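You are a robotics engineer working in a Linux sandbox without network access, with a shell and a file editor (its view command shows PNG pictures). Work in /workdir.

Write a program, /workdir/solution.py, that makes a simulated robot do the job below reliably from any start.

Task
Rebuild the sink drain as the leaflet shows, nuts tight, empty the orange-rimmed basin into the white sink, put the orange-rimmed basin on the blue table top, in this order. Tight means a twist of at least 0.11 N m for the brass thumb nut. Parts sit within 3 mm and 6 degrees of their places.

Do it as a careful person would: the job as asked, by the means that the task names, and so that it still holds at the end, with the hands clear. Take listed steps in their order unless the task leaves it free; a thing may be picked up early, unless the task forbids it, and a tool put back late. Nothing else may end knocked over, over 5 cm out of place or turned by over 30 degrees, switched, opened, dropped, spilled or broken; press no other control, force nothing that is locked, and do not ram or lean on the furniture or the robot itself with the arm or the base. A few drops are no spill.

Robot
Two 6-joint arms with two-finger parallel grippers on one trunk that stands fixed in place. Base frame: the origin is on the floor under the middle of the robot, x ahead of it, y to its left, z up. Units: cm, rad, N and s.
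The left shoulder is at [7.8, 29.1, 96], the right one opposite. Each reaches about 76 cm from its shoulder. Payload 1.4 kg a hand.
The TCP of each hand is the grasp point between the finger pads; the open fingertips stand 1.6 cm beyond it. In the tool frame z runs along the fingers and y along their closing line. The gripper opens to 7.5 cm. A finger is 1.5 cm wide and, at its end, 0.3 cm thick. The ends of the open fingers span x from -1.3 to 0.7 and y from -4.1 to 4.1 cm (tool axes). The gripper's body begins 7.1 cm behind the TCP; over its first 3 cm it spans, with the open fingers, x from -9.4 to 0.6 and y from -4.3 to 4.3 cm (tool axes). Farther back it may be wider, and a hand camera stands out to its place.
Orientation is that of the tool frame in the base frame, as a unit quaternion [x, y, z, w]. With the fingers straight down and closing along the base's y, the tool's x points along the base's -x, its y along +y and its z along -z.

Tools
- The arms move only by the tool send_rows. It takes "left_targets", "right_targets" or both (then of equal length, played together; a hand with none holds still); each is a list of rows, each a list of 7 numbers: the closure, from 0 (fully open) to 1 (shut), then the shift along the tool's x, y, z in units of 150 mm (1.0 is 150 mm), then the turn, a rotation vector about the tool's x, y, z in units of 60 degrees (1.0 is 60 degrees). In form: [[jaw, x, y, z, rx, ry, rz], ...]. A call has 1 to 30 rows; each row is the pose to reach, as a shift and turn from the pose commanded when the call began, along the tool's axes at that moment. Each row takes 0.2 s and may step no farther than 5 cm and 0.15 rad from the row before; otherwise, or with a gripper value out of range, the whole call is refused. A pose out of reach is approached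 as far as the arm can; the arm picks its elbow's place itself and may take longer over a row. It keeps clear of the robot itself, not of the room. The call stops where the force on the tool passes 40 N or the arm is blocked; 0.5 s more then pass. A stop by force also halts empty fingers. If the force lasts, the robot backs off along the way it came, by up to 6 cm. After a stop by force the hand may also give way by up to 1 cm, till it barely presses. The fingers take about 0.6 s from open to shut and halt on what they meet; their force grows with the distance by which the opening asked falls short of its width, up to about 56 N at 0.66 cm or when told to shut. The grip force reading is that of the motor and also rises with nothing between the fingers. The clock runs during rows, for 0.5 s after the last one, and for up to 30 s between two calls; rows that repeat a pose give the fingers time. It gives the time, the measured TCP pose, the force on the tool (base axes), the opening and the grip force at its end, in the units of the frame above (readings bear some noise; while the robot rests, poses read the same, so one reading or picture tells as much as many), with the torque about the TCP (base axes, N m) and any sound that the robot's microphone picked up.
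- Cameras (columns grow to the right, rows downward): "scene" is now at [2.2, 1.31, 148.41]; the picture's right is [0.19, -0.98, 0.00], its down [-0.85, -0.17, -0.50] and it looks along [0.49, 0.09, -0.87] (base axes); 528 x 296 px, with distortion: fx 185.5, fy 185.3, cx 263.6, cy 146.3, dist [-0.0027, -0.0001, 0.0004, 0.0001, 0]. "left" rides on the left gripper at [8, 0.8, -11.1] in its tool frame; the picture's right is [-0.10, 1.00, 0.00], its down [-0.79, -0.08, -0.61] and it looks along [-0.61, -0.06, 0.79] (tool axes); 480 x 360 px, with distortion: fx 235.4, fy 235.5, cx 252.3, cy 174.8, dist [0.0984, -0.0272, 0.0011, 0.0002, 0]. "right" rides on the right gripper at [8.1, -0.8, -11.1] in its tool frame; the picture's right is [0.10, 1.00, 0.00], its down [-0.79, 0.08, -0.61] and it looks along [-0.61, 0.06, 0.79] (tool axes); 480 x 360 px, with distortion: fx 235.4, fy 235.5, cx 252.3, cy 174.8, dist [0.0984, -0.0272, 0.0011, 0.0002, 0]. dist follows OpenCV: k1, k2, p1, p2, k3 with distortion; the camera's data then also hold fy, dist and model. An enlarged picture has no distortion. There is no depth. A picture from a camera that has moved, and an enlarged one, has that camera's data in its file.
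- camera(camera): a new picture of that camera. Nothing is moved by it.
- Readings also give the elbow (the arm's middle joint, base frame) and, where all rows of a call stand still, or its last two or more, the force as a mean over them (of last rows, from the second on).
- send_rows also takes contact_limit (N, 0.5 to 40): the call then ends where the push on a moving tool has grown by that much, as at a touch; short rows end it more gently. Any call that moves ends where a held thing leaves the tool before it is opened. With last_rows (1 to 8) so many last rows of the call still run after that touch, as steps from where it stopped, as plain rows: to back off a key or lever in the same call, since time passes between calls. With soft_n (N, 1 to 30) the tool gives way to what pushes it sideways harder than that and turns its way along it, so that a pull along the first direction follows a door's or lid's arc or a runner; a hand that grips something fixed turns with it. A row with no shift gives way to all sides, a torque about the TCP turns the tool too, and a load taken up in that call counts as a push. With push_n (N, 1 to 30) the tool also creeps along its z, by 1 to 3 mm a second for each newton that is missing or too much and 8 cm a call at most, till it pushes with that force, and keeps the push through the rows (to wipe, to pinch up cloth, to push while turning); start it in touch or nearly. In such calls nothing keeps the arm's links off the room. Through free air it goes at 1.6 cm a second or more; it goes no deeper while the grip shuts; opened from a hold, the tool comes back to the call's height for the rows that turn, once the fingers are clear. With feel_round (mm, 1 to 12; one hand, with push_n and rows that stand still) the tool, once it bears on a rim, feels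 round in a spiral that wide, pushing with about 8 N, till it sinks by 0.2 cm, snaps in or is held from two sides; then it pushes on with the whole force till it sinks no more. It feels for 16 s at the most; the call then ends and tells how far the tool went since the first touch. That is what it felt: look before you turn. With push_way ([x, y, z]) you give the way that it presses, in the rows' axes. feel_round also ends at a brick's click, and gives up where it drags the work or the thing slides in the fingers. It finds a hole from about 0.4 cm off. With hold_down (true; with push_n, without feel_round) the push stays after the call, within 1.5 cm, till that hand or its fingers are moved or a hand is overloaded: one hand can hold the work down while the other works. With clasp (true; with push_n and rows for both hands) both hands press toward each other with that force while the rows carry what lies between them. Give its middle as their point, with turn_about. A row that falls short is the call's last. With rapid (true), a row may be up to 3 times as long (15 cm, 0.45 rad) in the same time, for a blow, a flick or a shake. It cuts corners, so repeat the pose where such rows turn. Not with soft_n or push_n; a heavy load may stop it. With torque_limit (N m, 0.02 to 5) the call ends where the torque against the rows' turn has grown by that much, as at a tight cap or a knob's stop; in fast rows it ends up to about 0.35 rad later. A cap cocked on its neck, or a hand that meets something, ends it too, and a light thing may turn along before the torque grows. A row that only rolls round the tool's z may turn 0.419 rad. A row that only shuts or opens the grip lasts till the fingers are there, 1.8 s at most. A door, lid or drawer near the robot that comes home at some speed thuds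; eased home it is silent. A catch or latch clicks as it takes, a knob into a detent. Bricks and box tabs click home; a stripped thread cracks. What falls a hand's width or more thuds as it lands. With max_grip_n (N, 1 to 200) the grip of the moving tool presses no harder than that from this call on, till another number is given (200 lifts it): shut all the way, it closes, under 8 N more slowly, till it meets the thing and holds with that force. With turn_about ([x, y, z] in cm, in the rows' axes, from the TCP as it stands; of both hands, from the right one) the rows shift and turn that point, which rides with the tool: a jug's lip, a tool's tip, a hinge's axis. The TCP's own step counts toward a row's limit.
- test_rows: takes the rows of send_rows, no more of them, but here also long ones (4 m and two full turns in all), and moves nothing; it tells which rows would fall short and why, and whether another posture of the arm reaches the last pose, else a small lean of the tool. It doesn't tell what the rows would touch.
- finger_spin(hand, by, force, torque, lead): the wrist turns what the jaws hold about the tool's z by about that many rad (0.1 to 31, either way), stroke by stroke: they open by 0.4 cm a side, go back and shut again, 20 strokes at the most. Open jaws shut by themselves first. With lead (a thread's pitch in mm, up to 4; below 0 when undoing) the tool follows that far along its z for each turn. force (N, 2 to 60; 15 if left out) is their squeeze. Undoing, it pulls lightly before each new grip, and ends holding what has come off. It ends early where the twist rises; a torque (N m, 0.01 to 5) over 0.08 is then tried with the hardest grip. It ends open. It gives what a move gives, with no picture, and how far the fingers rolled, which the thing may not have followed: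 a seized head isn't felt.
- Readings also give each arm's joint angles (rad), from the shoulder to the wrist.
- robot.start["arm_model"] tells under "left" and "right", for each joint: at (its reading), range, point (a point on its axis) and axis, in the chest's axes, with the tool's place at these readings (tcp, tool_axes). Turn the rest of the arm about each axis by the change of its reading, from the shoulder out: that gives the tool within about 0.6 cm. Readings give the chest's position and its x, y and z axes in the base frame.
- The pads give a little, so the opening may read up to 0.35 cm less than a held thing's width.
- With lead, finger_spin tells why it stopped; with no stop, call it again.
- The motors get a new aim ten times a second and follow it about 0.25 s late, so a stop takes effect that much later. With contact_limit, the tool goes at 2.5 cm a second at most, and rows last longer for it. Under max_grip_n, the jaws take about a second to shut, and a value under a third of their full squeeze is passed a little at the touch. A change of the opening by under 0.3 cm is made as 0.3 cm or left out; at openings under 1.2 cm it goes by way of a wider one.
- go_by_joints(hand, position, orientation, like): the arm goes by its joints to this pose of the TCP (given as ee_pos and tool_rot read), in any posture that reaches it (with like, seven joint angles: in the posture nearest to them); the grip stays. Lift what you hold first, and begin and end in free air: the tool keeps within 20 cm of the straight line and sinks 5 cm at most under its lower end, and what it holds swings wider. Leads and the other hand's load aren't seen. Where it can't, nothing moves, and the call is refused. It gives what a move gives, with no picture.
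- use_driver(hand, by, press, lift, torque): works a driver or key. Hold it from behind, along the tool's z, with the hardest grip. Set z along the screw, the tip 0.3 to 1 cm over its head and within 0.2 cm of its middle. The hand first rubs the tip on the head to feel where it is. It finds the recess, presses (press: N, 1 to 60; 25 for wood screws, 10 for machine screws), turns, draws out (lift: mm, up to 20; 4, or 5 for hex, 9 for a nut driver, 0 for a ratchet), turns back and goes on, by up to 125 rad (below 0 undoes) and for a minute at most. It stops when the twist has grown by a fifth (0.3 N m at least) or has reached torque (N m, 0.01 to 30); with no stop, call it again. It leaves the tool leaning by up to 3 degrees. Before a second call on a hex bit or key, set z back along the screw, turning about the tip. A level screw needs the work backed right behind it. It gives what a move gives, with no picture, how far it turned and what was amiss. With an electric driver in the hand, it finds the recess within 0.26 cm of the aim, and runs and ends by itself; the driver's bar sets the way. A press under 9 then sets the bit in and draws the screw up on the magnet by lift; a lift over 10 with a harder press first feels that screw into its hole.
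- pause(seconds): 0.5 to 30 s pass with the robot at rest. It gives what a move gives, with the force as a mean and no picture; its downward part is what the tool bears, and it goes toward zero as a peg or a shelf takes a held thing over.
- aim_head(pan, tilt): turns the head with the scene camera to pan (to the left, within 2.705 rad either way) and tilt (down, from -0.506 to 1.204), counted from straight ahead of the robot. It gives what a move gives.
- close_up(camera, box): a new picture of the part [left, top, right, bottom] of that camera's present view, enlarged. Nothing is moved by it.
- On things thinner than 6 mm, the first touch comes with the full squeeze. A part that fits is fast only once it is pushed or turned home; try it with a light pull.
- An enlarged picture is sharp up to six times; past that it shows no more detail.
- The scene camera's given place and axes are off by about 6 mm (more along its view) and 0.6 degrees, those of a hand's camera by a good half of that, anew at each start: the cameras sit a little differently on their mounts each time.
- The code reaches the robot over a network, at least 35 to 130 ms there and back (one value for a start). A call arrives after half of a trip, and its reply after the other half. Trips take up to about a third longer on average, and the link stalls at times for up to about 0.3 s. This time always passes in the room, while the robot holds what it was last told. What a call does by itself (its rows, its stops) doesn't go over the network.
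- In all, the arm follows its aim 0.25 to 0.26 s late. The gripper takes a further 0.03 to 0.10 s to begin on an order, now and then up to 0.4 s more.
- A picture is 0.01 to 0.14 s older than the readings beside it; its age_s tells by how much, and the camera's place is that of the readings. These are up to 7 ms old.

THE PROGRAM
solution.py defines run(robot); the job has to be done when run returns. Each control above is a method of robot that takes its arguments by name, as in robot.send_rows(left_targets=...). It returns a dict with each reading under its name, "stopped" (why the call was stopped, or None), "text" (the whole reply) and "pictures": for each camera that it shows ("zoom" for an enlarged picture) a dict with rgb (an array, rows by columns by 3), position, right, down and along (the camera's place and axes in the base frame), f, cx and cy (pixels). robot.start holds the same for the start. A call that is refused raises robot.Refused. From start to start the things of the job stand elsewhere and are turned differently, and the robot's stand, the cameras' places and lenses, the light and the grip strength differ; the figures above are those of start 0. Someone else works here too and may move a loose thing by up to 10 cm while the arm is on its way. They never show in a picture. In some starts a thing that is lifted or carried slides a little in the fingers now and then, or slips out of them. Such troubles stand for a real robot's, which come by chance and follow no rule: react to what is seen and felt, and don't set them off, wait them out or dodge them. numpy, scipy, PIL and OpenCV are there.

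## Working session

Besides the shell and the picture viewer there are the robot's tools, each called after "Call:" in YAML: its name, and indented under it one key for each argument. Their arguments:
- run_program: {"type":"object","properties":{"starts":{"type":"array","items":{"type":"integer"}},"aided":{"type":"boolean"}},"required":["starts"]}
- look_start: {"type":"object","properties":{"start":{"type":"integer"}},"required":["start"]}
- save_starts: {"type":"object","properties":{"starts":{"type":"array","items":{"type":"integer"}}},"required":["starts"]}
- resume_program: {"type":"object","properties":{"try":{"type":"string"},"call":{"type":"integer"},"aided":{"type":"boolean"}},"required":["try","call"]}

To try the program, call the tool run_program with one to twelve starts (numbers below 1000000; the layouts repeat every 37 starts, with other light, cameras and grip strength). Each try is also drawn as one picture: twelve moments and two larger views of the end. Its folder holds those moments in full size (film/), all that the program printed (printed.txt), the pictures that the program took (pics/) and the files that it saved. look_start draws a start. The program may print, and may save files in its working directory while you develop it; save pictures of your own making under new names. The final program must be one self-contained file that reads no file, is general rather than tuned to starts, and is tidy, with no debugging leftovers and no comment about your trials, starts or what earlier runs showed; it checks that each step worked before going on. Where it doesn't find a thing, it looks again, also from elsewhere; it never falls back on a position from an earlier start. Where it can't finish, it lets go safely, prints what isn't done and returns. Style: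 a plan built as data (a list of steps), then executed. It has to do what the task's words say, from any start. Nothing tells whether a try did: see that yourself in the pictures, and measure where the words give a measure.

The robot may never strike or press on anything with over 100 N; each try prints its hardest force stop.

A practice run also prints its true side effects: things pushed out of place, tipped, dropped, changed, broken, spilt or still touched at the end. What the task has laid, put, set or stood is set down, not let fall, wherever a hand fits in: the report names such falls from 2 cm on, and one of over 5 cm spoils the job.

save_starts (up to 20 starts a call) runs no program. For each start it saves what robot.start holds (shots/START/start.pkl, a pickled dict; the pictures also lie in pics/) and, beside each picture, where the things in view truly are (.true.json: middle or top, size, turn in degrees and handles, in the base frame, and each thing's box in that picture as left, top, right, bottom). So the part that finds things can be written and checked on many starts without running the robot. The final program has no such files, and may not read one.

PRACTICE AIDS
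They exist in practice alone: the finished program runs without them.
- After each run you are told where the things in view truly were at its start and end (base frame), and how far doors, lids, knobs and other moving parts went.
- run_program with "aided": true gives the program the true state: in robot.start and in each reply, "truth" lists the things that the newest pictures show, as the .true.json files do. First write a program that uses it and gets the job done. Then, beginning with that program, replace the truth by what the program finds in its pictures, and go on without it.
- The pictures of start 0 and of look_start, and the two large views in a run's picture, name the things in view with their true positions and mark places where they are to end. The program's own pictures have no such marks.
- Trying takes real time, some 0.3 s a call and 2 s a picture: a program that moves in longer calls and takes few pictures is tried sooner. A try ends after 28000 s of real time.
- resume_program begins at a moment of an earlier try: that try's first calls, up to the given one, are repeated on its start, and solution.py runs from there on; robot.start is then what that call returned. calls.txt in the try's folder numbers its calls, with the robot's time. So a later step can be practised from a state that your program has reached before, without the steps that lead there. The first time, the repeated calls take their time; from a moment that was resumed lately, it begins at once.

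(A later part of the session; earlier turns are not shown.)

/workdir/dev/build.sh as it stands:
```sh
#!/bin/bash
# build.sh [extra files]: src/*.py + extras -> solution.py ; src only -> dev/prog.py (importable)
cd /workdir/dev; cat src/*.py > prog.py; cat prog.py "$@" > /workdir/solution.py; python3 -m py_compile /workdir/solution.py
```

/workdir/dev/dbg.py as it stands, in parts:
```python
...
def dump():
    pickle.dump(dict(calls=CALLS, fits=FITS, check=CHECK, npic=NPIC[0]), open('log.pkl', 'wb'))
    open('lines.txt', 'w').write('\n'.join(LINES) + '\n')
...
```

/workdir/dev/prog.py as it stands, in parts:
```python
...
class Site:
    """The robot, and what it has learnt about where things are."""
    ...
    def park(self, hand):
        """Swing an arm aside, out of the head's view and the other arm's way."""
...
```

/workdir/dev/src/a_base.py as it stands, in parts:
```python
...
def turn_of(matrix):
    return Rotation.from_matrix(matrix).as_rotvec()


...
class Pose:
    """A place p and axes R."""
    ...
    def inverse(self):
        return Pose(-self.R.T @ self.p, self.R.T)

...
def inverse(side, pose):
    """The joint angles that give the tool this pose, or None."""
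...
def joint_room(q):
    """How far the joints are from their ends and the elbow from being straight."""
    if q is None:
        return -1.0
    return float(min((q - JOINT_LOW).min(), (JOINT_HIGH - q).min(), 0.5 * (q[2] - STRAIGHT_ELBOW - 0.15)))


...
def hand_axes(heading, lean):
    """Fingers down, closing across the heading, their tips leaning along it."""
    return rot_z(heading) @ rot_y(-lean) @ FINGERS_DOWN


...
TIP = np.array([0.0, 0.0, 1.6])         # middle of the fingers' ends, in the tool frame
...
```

```bash
cd /workdir/dev && cat src/b_vision.py
```

```text
# ------------------------------------------------------------------ pictures

class View:
    """A picture with its camera's pose and lens."""

    def __init__(self, picture, white=None):
        self.raw = cv2.GaussianBlur(picture["rgb"].astype(np.float32), (0, 0), 0.9)
        self.height, self.width = self.raw.shape[:2]
        axes = np.array([picture["right"], picture["down"], picture["along"]], float).T
        self.read = Pose(picture["position"], Rotation.from_matrix(axes).as_matrix())
        self.camera = self.read
        self.focal = np.array([picture["f"], picture.get("fy", picture["f"])], float)
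        self.middle = np.array([picture["cx"], picture["cy"]], float)
        self.distortion = np.array(picture.get("dist", np.zeros(5)), float)
        self.joints = self.tool = self.solids = None
        self.balance(np.full(3, 170.0) if white is None else white)

    def balance(self, white):
        self.image = ((self.raw + 3) / white).astype(np.float32)

    def pixels(self, points):
        inside = (np.asarray(points, float) - self.camera.p) @ self.camera.R
        depth = np.maximum(inside[..., 2], 1e-3)
        x, y = inside[..., 0] / depth, inside[..., 1] / depth
        r = np.minimum(x * x + y * y, 2.5)
        k1, k2, p1, p2, k3 = self.distortion
        grow = 1 + r * (k1 + r * (k2 + r * k3))
        return np.stack([x * grow + 2 * p1 * x * y + p2 * (r + 2 * x * x),
                         y * grow + 2 * p2 * x * y + p1 * (r + 2 * y * y)], -1) * self.focal + self.middle

    def rays(self, pixels):
        pixels = np.asarray(pixels, float)
        plain = ((pixels - self.middle) / self.focal).reshape(-1, 1, 2)
        if self.distortion.any():
            plain = cv2.undistortPoints(plain, np.eye(3), self.distortion)
        rays = np.c_[plain.reshape(-1, 2), np.ones(len(plain))] @ self.camera.R.T
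        return rays.reshape(pixels.shape[:-1] + (3,))

    def on_level(self, pixels, z):
        rays = self.rays(pixels)
        return self.camera.p + rays * ((z - self.camera.p[2]) / np.minimum(rays[..., 2:], -1e-3))

    def colours(self, pixels):
        grid = np.asarray(pixels, np.float32)
        flat = grid if grid.ndim == 3 else grid.reshape(1, -1, 2)
        found = cv2.remap(self.image, flat[..., 0], flat[..., 1], cv2.INTER_LINEAR, borderMode=cv2.BORDER_REPLICATE)
        return found.reshape(grid.shape[:-1] + (3,))

    def within(self, pixels, border=2):
        u, v = pixels[..., 0], pixels[..., 1]
        return (u >= border) & (v >= border) & (u < self.width - 1 - border) & (v < self.height - 1 - border)

    def sees(self, points):
        """Which points lie in the picture, and not behind the camera's own hand."""
        seen = self.within(self.pixels(points))
        if self.solids is not None:
            to_tool = self.tool.inverse()
            seen &= ~hidden_by(self.solids, to_tool(self.camera.p), to_tool(points))
        return seen

    def scale(self, point):
        """Pixels for each cm at that point."""
        return self.focal[0] / max(1.0, (point - self.camera.p) @ self.camera.axis)

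    def box_round(self, points, zoom=6.0):
        """The box to enlarge to have these points in it."""
        pixels = self.pixels(points)
        size = np.array([self.width, self.height], float)
        low, high = np.clip(pixels.min(0), 0, size), np.clip(pixels.max(0), 0, size)
        half = size / 2 * np.clip(((high - low) / size).max(), 1 / zoom, 1)
        middle = np.clip((low + high) / 2, half, size - half)
        return [float(x) for x in np.r_[middle - half, middle + half]]


def hue(colours):
    """Redness and blueness against green, and brightness, of white-balanced colours."""
    red, green, blue = colours[..., 0], colours[..., 1], colours[..., 2]
    return np.log(red / green), np.log(blue / green), (red + green + blue) / 3


def looks_like(kind, colours):
    """From 0 to 1, how well the colours suit that kind of thing."""
    red, blue, bright = hue(colours)
    if kind == "cup":
        return ramp(red, -0.33, -0.55) * ramp(blue, 0.25, 0.1)
    if kind == "funnel":
        return ramp(blue, 0.3, 0.45)
    if kind == "sieve":
        return ramp(blue, -0.35, -0.6) * ramp(red, 0.6, 0.45)
    if kind == "nut":
        return ramp(blue, -0.12, -0.3) * ramp(red, 0.6, 0.45)
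    if kind in ("ball", "basin"):
        return ramp(red, 0.3, 0.55)
    if kind == "grate":
        return ramp(blue, -0.02, -0.07) * ramp(blue, -0.45, -0.3) * ramp(bright, 0.25, 0.4) * ramp(np.abs(red), 0.2, 0.12)
    if kind == "ring":
        return ramp(bright, 0.34, 0.22) * ramp(np.abs(red), 0.35, 0.22) * ramp(np.abs(blue), 0.35, 0.22)
    return ramp(np.abs(red), 0.22, 0.14) * ramp(np.abs(blue), 0.22, 0.14)


# ------------------------------------------------------------------ fitting round things to a picture

@dataclass(frozen=True)
class Rim:
    """A circle of a thing; its own surface lies inside (1) or outside (-1) of it."""
    radius: float
    z: float
    solid: int = 1
    arc: str = "all"        # or the half that is "near" to or "far" from the camera


RIMS = {
    "cup": [Rim(2.01, 4.0), Rim(1.755, 4.0, -1)],
    "ball": [],
    "ring": [Rim(2.9, 0.13, 1, "near"), Rim(2.89, 0.67, 1, "far"), Rim(2.44, 0.77, -1, "near"),
             Rim(2.4, 0.03, -1, "far")],
    "funnel": [Rim(2.89, 3.4), Rim(2.2, 3.4, -1), Rim(2.89, 2.7, 1, "near")],
    "sieve": [Rim(2.9, 1.5), Rim(1.78, 1.5, -1), Rim(2.89, 0.98, 1, "near")],
    "grate": [Rim(4.7, 0.3), Rim(4.7, 0.02, 1, "near")],
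    "nut": [Rim(0.88, 1.4), Rim(0.26, 1.4, -1), Rim(0.885, 0.0, 1, "near")],
    "basin": [Rim(14.25, 11.5), Rim(12.85, 10.15, -1, "far")],
    "drain": [Rim(FLANGE_RADIUS, 0.0), Rim(4.82, -0.08), Rim(3.03, -0.62)],
    "flange": [Rim(FLANGE_RADIUS, 0.0)],
}


@dataclass
class Fit:
    pose: Pose
    support: float          # the share of the visible outline at which an edge was found
    seen: float             # the share of the outline that is visible
    weight: np.ndarray      # what the edges tell of place and tilt, as an information matrix
    error: float

    def good(self, support=0.6, seen=0.3):
        return self.support >= support and self.seen >= seen


def outline(kind, pose, eye):
    """Points of the thing's edges, tangents and directions into its surface, in its own frame."""
    eye = pose.inverse()(eye)
    if kind == "ball":
        sight = eye - BALL_RADIUS * UP
        ring = circle(1.0) @ swing(UP, unit(sight)).T
        sine = BALL_RADIUS / norm(sight)
        points = BALL_RADIUS * (UP + ring * np.sqrt(1 - sine ** 2) + unit(sight) * sine)
        return points, np.cross(unit(sight), ring), -ring
    points, tangents, inward = [], [], []
    for rim in RIMS[kind]:
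        out = circle(1.0, n=int(np.clip(24 + 16 * rim.radius, 24, 120)))
        facing = out @ eye - rim.radius
        out = out[{"all": np.ones(len(out), bool), "near": facing > 0.5, "far": facing < -0.5}[rim.arc]]
        points.append(out * rim.radius + rim.z * UP)
        tangents.append(np.cross(UP, out))
        inward.append(-rim.solid * out)
    return np.vstack(points), np.vstack(tangents), np.vstack(inward)


def edge_strengths(view, kind, pixels, normals, reach):
    """Along each outward normal: how much each place looks like the thing's edge, and the gradient."""
    steps = np.arange(-reach - 2.5, reach + 2.6, 0.5)
    places = pixels[:, None] + normals[:, None] * steps[None, :, None]
    colours = view.colours(places)
    inner, outer = colours[:, :-10], colours[:, 10:]
    gradient = np.linalg.norm(colours[:, 6:-4] - colours[:, 4:-6], axis=-1)
    contrast = gradient / (np.linalg.norm(inner + outer, axis=-1) / 2 + 0.15)
    strength = np.tanh(contrast / 0.04) * looks_like(kind, inner) * view.within(places[:, 5:-5])
    ratio = outer.sum(-1) / inner.sum(-1)
    if kind in ("drain", "flange"):
        strength *= ramp(ratio, 1.0, 1.06) * looks_like(kind, outer)
    elif kind == "ring":
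        strength *= ramp(ratio, 1.15, 1.5)
    elif kind == "ball":
        strength *= 1 - 0.9 * looks_like(kind, outer)
    peak = np.zeros(gradient.shape, bool)
    peak[:, 1:-1] = (gradient[:, 1:-1] >= gradient[:, :-2]) & (gradient[:, 1:-1] > gradient[:, 2:])
    before, after = np.roll(gradient, 1, 1), np.roll(gradient, -1, 1)
    fine = 0.25 * np.clip((before - after) / np.minimum(before - 2 * gradient + after, -1e-9), -1, 1)
    return strength * peak, steps[5:-5] + fine


def fit(view, kind, guess, spread, tilt=0.02, mask=None, pivot=None):
    """Find the pose of a round thing near a guess; spread and tilt, about its foot or a pivot, say how far off that may be."""
    sigma = np.r_[np.broadcast_to(spread, 3), np.broadcast_to(tilt, 2)]
    dice = np.random.default_rng(0)
    state = np.zeros(5)

    def posed(x):
        return guess.turned(turn(guess.R @ [x[3], x[4], 0]), pivot).shifted(x[:3])

    pivot = guess.p if pivot is None else pivot
    first = float(np.clip(2.5 * max(sigma[:3].max(), sigma[3:].max() * norm(guess.p - pivot)) * view.scale(guess.p), 4, 40))
    result = Fit(guess, 0.0, 0.0, np.zeros((5, 5)), np.inf)
    for stage, reach in enumerate((first, max(4.0, first / 3), 3.0, 2.0)):
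        pose = posed(state)
        points, tangents, inward = outline(kind, pose, view.camera.p)
        seen = view.sees(pose(points))
        if mask is not None:
            seen &= mask(pose(points))
        if seen.sum() < 8:
            return result
        points, tangents, inward = points[seen], tangents[seen], inward[seen]
        pixels = view.pixels(pose(points))
        normals = unit(view.pixels(pose(points + 0.01 * tangents)) - pixels)[:, ::-1] * [1, -1]
        normals *= -np.sign(((view.pixels(pose(points + 0.01 * inward)) - pixels) * normals).sum(1))[:, None]
        slope = np.stack([((view.pixels(posed(state + 1e-3 * e)(points)) - pixels) * normals).sum(1)
                          for e in np.eye(5)], 1) * 1e3 * sigma
        strength, offset = edge_strengths(view, kind, pixels, normals, np.ceil(reach))
        rows, columns = np.nonzero(strength > 0.15)
        if len(rows) < 6:
            return result
        prior, step = state / sigma, np.zeros(5)
        if stage < 2:
            odds = strength[rows, columns] ** 2
            picks = dice.choice(len(rows), (600, 4), p=odds / odds.sum())
            a, b = slope[rows[picks]], offset[rows[picks], columns[picks]]
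            steps = np.linalg.solve(a.transpose(0, 2, 1) @ a + 0.3 * np.eye(5),
                                    a.transpose(0, 2, 1) @ b[..., None] - 0.3 * prior[:, None])[..., 0]
            steps[0] = 0
            near = np.max([np.roll(strength, k, 1) * np.exp(-(k / 4.0) ** 2) for k in range(-6, 7)], 0)
            index = np.round(2 * (steps @ slope.T + np.ceil(reach))).astype(int)
            inside = (index >= 0) & (index < near.shape[1])
            score = (near[np.arange(len(near)), np.clip(index, 0, near.shape[1] - 1)] * inside).sum(1)
            step = steps[np.argmax(score - 0.7 * ((steps + prior) ** 2).sum(1))]
        for width in (2.0, 1.5, 1.0, 1.0, 0.8):
            pull = strength * np.exp(-0.5 * ((offset - (slope @ step)[:, None]) / width) ** 2)
            best = pull.argmax(1)
            weight, wanted = pull[np.arange(len(pull)), best], offset[np.arange(len(pull)), best]
            information = slope.T @ (slope * weight[:, None])
            step = np.linalg.solve(information + np.eye(5), slope.T @ (weight * wanted) - prior)
        state = state + step * sigma
    miss = np.abs(wanted - slope @ step)
    found = (weight > 0.15) & (miss < 1.2)
    return Fit(posed(state), float(found.mean()), float(seen.mean()), information / np.outer(sigma, sigma),
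               float(np.median(miss[found])) if found.any() else np.inf)


# ------------------------------------------------------------------ finding things in a picture

# the height at which a thing shows its colour, between which radii, and from where on it must not
PATCHES = {"cup": (2.6, 0, 1.7, 3.7), "ball": (1.1, 0, 0.8, 1.7), "ring": (0.5, 2.4, 2.9, 3.5),
           "funnel": (3.0, 0, 2.5, 3.9), "sieve": (1.4, 1.9, 2.7, 3.5), "grate": (0.3, 3.5, 4.5, 5.2),
           "nut": (0.9, 0, 0.7, 1.5), "basin": (11.3, 13.3, 14.1, 16.5)}


def grid(low, high, z, step):
    x, y = np.meshgrid(np.arange(low[0], high[0], step), np.arange(low[1], high[1], step), indexing="ij")
    return np.stack([x, y, np.full(x.shape, z)], -1)


def patch_scores(view, kind, places):
    """For each place of a grid, up to 1, how well the picture shows such a thing standing there."""
    z, inner, outer, beyond = PATCHES[kind]
    step = places[1, 0, 0] - places[0, 0, 0]
    seen = view.sees(places.reshape(-1, 3) + z * UP).reshape(places.shape[:2]).astype(np.float32)
    colours = view.colours(view.pixels(places + z * UP))
    like = looks_like(kind, colours)
    if kind == "ring":
        red, _, bright = hue(colours)
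        around = cv2.GaussianBlur(np.log(bright) * seen, (0, 0), 1.5 / step) / (cv2.GaussianBlur(seen, (0, 0), 1.5 / step) + 1e-6)
        like = ramp(around - np.log(bright), 0.1, 0.4) * ramp(np.abs(red), 0.45, 0.3)
    steps = np.arange(-int((beyond + 0.7) / step), int((beyond + 0.7) / step) + 1) * step
    radius = np.hypot(*np.meshgrid(steps, steps))

    def mean(low, high, least):
        kernel = ((radius >= low) & (radius <= high)).astype(np.float32)
        total, count = (cv2.filter2D(values.astype(np.float32), -1, kernel, borderType=cv2.BORDER_CONSTANT)
                        for values in (like * seen, seen))
        return total / np.maximum(count, least * kernel.sum())

    scores = mean(inner, outer, 0.6) - 2 * mean(beyond, beyond + 0.7, 0.3)
    return scores - 2 * mean(0, 1.7, 0.3) if kind == "ring" else scores


def best_patch(places, scores):
    """The middle of the best-scoring patch, and its score."""
    best = np.unravel_index(scores.argmax(), scores.shape)
    weights = np.clip(scores - scores[best] + 0.1, 0, None) * (level_distance(places, places[best]) < 1.5)
    return np.tensordot(weights, places, 2) / weights.sum(), float(scores[best])


def find_leaflet(view, drain):
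    """The line x = a y + b on which the white leaflet stands behind the parts, or None."""
    places = grid(drain[:2] + (8, 20), drain[:2] + (34, 44), TABLE_Z, 0.25)[:, ::4]
    pixels = view.pixels(places)
    red, blue, bright = hue(view.colours(pixels))
    white = (np.abs(blue - red) < 0.15) & (blue > -0.1) & (bright > 0.5) & view.within(pixels)
    begins = white[:-4] & white[2:-2] & white[4:]
    feet = np.array([places[column.argmax(), k] for k, column in enumerate(begins.T) if column.any()])
    if len(feet) < 8:
        return None
    lines = [np.polyfit([a[1], b[1]], [a[0], b[0]], 1) for k, a in enumerate(feet) for b in feet[k + 5:]]
    on_line = max((np.abs(np.polyval(line, feet[:, 1]) - feet[:, 0]) < 0.5 for line in lines if abs(line[0]) < 0.5),
                  key=np.sum, default=np.zeros(1))
    return np.polyfit(feet[on_line, 1], feet[on_line, 0], 1) if on_line.sum() >= 8 else None


def finger_corner(view, which, gap):
    """The pixel of the outer corner of a dark finger's end against a brighter ground, or None."""
    ends = view.tool([[0.7, which * (gap / 2 + y), z] for y, z in ((0.3, 1.6), (0.5, 0.1), (0.0, 1.6))])
    corner, back, inner = view.pixels(ends)
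    steps = np.arange(-1.2, 1.2, 0.008) * view.scale(ends[0])
    places = corner + np.stack(np.meshgrid(steps, steps), -1)
    score = 1.0
    for along, other, shares in ((back - corner, inner - corner, np.linspace(0.1, 0.8, 8)),
                                 (inner - corner, back - corner, np.linspace(0.3, 0.7, 3))):
        out = unit(along)[::-1] * [1.2, -1.2]
        out *= -np.sign(out @ other)
        sides = [[hue(view.colours(places + share * along + way * out))[2] for share in shares] for way in (1, -1)]
        score = score * np.clip(np.log(np.divide(*sides)), 0, None).mean(0) * ramp(np.mean(sides[1], 0), 0.9, 0.7)
    if score.max() < 0.02:
        return None
    best = places[np.unravel_index(score.argmax(), score.shape)]
    weights = np.clip(score - 0.8 * score.max(), 0, None) * (np.linalg.norm(places - best, axis=-1) < 4)
    return np.tensordot(weights, places, 2) / weights.sum()


def find_flange(view, around, reach):
    """The middle of a dark disc on the sink's white floor, and that white; None if there is none."""
    step = 0.4
    x, y = np.meshgrid(*[np.arange(-reach - 9, reach + 9, step)] * 2, indexing="ij")
    places = np.stack([x + around[0], y + around[1], np.full(x.shape, FLOOR_Z)], -1)
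    seen = view.sees(places.reshape(-1, 3)).reshape(x.shape).astype(np.float32)
    colours = view.colours(view.pixels(places))
    red, blue, bright = hue(colours)
    level = (np.log(bright) - 2 * np.maximum(0, blue - red - 0.25)).astype(np.float32)
    u, v = np.meshgrid(*[np.arange(-21, 22) * step] * 2, indexing="ij")
    radius, angle = np.hypot(u, v), np.arctan2(v, u)

    def mean(where):
        kernel = (where / where.sum()).astype(np.float32)
        share = cv2.filter2D(seen, -1, kernel, borderType=cv2.BORDER_CONSTANT)
        return cv2.filter2D(level * seen, -1, kernel, borderType=cv2.BORDER_CONSTANT) / (share + 1e-6), share

    contrasts = []
    for k in range(8):
        sector = np.abs(wrap(angle - k * np.pi / 4)) < np.pi / 8
        (inner, inner_seen), (outer, outer_seen) = (mean(sector & (radius > low) & (radius < high))
                                                    for low, high in ((3.8, 5.4), (6.0, 7.6)))
        contrasts.append(np.where(np.minimum(inner_seen, outer_seen) > 0.4, np.minimum(outer - inner, 0.5), 0))
    score = np.sort(contrasts, 0)[1:].mean(0) * (np.maximum(np.abs(x), np.abs(y)) <= reach)
    best = np.unravel_index(score.argmax(), score.shape)
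    if score[best] < 0.2:
        return None
    distance = np.linalg.norm(places - places[best], axis=-1)
    floor = view.pixels(places[(distance > 6.5) & (distance < 9) & (seen > 0)]).round().astype(int)
    whites = view.raw[floor[:, 1], floor[:, 0]] + 3
    return places[best], whites[whites.sum(1) >= np.median(whites.sum(1))].mean(0)


def find_studs(view, drain):
    """The direction in which the drain's two studs stand, or None."""
    angles = np.pi / 2 + np.arange(-0.35, 0.35, 0.005)
    scores = np.zeros(len(angles))
    for way in (0, np.pi):
        feet = drain(STUDS[0, 1] * np.c_[np.cos(angles + way), np.sin(angles + way), 0 * angles])
        across = unit(np.cross(UP, feet - view.camera.p))[:, None]
        middles = feet[:, None] + np.linspace(0.0, 0.8, 9)[:, None] * UP
        seen = view.sees(middles.reshape(-1, 3)).reshape(middles.shape[:2])
        for side in (-1, 1):
            inner, outer = (np.log(hue(view.colours(view.pixels(middles + side * r * across)))[2]) for r in (0.21, 0.29))
            scores += (np.tanh(np.abs(inner - outer) / 0.15) * seen).mean(1)
    return peak(angles, scores) if scores.max() > 1.5 * np.median(scores) else None


def peak(places, scores):
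    """Where the scores are highest, finer than their steps."""
    best = scores.argmax()
    weights = np.clip(scores - (0.8 * scores[best] + 0.2 * np.median(scores)), 0, None)
    weights[np.abs(np.arange(len(scores)) - best) > 12] = 0
    return float(weights @ places / max(weights.sum(), 1e-9))


def find_holes(view, grate):
    """The direction in which the grate's two holes lie, or None."""
    angles = np.arange(-1.7, 1.7, 0.01)
    scores, count = np.zeros(len(angles)), np.zeros(len(angles))
    for way in (0, np.pi):
        middles = STUDS[0, 1] * np.c_[np.cos(angles + way), np.sin(angles + way), 0 * angles] + 0.3 * UP
        rims = [grate.with_yaw(0.0)(middles[:, None] + circle(radius, n=16)) for radius in (0.29, 0.47)]
        seen = view.sees(rims[1].reshape(-1, 3)).reshape(len(angles), -1).mean(1) > 0.7
        colours = np.log([view.colours(view.pixels(rim)) for rim in rims])
        inner, outer = np.tanh(np.linalg.norm(colours - np.median(colours[1], 1)[:, None], axis=-1) / 0.2).mean(2)
        scores += seen * (inner - outer)
        count += seen
    scores /= np.maximum(count, 1) ** 0.5
    return peak(angles, scores) if scores.max() > 0.35 else None


def find_tabs(view, basin):
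    """The direction in which the basin's two orange tabs lie."""
    angles = np.arange(0, np.pi, 0.03)
    turns = angles[:, None] + np.r_[np.linspace(-0.22, 0.22, 9), np.pi + np.linspace(-0.22, 0.22, 9)]
    points = basin + np.stack([15.4 * np.cos(turns), 15.4 * np.sin(turns), np.full(turns.shape, 11.1)], -1)
    seen = view.sees(points.reshape(-1, 3)).reshape(turns.shape)
    scores = (looks_like("basin", view.colours(view.pixels(points))) * seen).sum(1) / np.maximum(seen.sum(1), 9)
    weights = np.clip(scores - 0.8 * scores.max(), 0, None)
    return float(np.angle(weights @ np.exp(2j * angles)) / 2)
```

```bash
cd /workdir; grep -h "body" runs/044_start19/lines.txt | head
```

```text
[376 466s p50]   >> send_rows right hand out of reach, approached as far as the arm can: row 20 (row 20: the arm would meet the robot's body; short by 1.2 cm and 0.0 rad)
[377 467s p50]   >> send_rows right hand out of reach, approached as far as the arm can: row 1 (row 1: the arm would meet the robot's body; short by 1.4 cm and 0.0 rad)
[378 468s p50]   >> send_rows right hand out of reach, approached as far as the arm can: row 1 (row 1: the arm would meet the robot's body; short by 1.2 cm and 0.0 rad)
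```

View /workdir/shots/9/pics/000_scene.png

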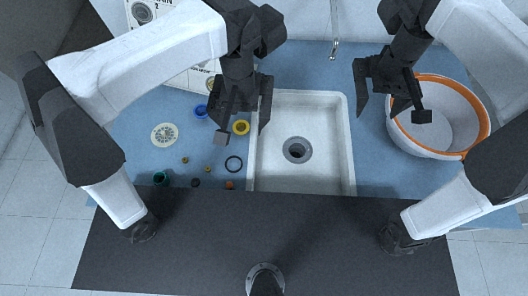

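```bash
cd /workdir/dev && cat > t20.py <<'EOF'

import pickle, re
def run(robot):
    site = Site(robot); out = []
    for h in site.hands.values(): site.park(h)
    h = site.hands['left']
    for y in (33.0, 14.0):
      for hd in (0.0, 0.6, 1.0, 1.3, 1.57, 1.9, -0.6, -1.0, -1.3, -1.57, -1.9, -2.3, -2.7):
        for lean in (0.35, 0.0):
            for x in (19.0, 20.5, 22.0):
                if y == 14.0 and hd > 0.7 or y == 33.0 and hd < -2.0: continue
                R = hand_axes(hd, lean)
                zs = np.arange(88.0, 73.9, -0.5)
                poses = [Pose([x, y, z], R) @ Pose(-TIP) for z in zs]
                if joint_room(inverse(1, poses[-1])) < 0: continue
                rows = [[0.5] + np.r_[s.p / 15, turn_of(s.R) * 3 / np.pi].tolist() for s in (h.command.inverse() @ p for p in poses)]
                try: t = robot.test_rows(left_targets=rows)['text']
                except robot.Refused as e: t = 'REFUSED %s' % e
                out.append((x, y, hd, lean, t))
    pickle.dump(out, open('probe.pkl', 'wb'))
    print(len(out)); print(out[0][-1][:600])
EOF
./build.sh t20.py
```

```text
(no output)
```

Call:
run_program:
  starts: [9]

```text
start 9: the program ran to its end; ended at 17 s after 117 calls; force stops 0; side effects: none; picture: runs/045_start9/film.png
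truly, at the start (base frame, cm): teal trap cup middle [20.7, 32.9, 76.0], turned -152.0 degrees; orange float ball middle [20.3, 12.1, 75.1], turned 147.0 degrees; black seal ring middle [27.4, 11.5, 74.4], turned -89.0 degrees; blue dip funnel middle [45.1, 24.1, 75.7], turned 81.0 degrees; yellow hair sieve middle [40.5, 10.3, 74.7], turned 49.0 degrees; cream drain grate middle [36.8, 36.1, 75.1], turned -108.0 degrees; brass thumb nut middle [25.2, 19.5, 74.7], turned 179.0 degrees; brass thumb nut middle [27.7, 27.3, 74.7], turned 4.0 degrees; orange-rimmed basin middle [43.7, -50.5, 79.8], turned 29.0 degrees; blue table top top [47.9, -10.0, 74.0], turned -90.0 degrees; grey ball rest middle [20.9, 23.0, 74.2], turned -90.0 degrees
truly, at the end (base frame, cm): teal trap cup middle [20.7, 32.9, 76.0], turned -152.0 degrees; orange float ball middle [20.3, 12.1, 75.1], turned 147.0 degrees; black seal ring middle [27.4, 11.5, 74.4], turned -89.0 degrees; blue dip funnel middle [45.1, 24.1, 75.7], turned 81.0 degrees; yellow hair sieve middle [40.5, 10.3, 74.7], turned 49.0 degrees; cream drain grate middle [36.8, 36.1, 75.1], turned -108.0 degrees; brass thumb nut middle [25.2, 19.5, 74.7], turned 179.0 degrees; brass thumb nut middle [27.7, 27.3, 74.7], turned 4.0 degrees; orange-rimmed basin middle [43.7, -50.5, 79.8], turned 29.0 degrees; blue table top top [47.9, -10.0, 74.0], turned -90.0 degrees; grey ball rest middle [20.9, 23.0, 74.2], turned -90.0 degrees
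115
left hand would fall short: row 1, 2, 3, 4, 5, 6, 7, 8, 9, 10, 11, 12, 13, 14, 15, 16, 17, 18, 19, 20, 21, 22, 23, 24, 25, 26, 27, 28, 29 (row 1: the arm would meet the robot's body; short by 5.9 cm and 0.332 rad; no clear posture reaches the last pose from here; it does with the tool turned by [0.0, 0.524, 0.0] rad about the base axes)
```

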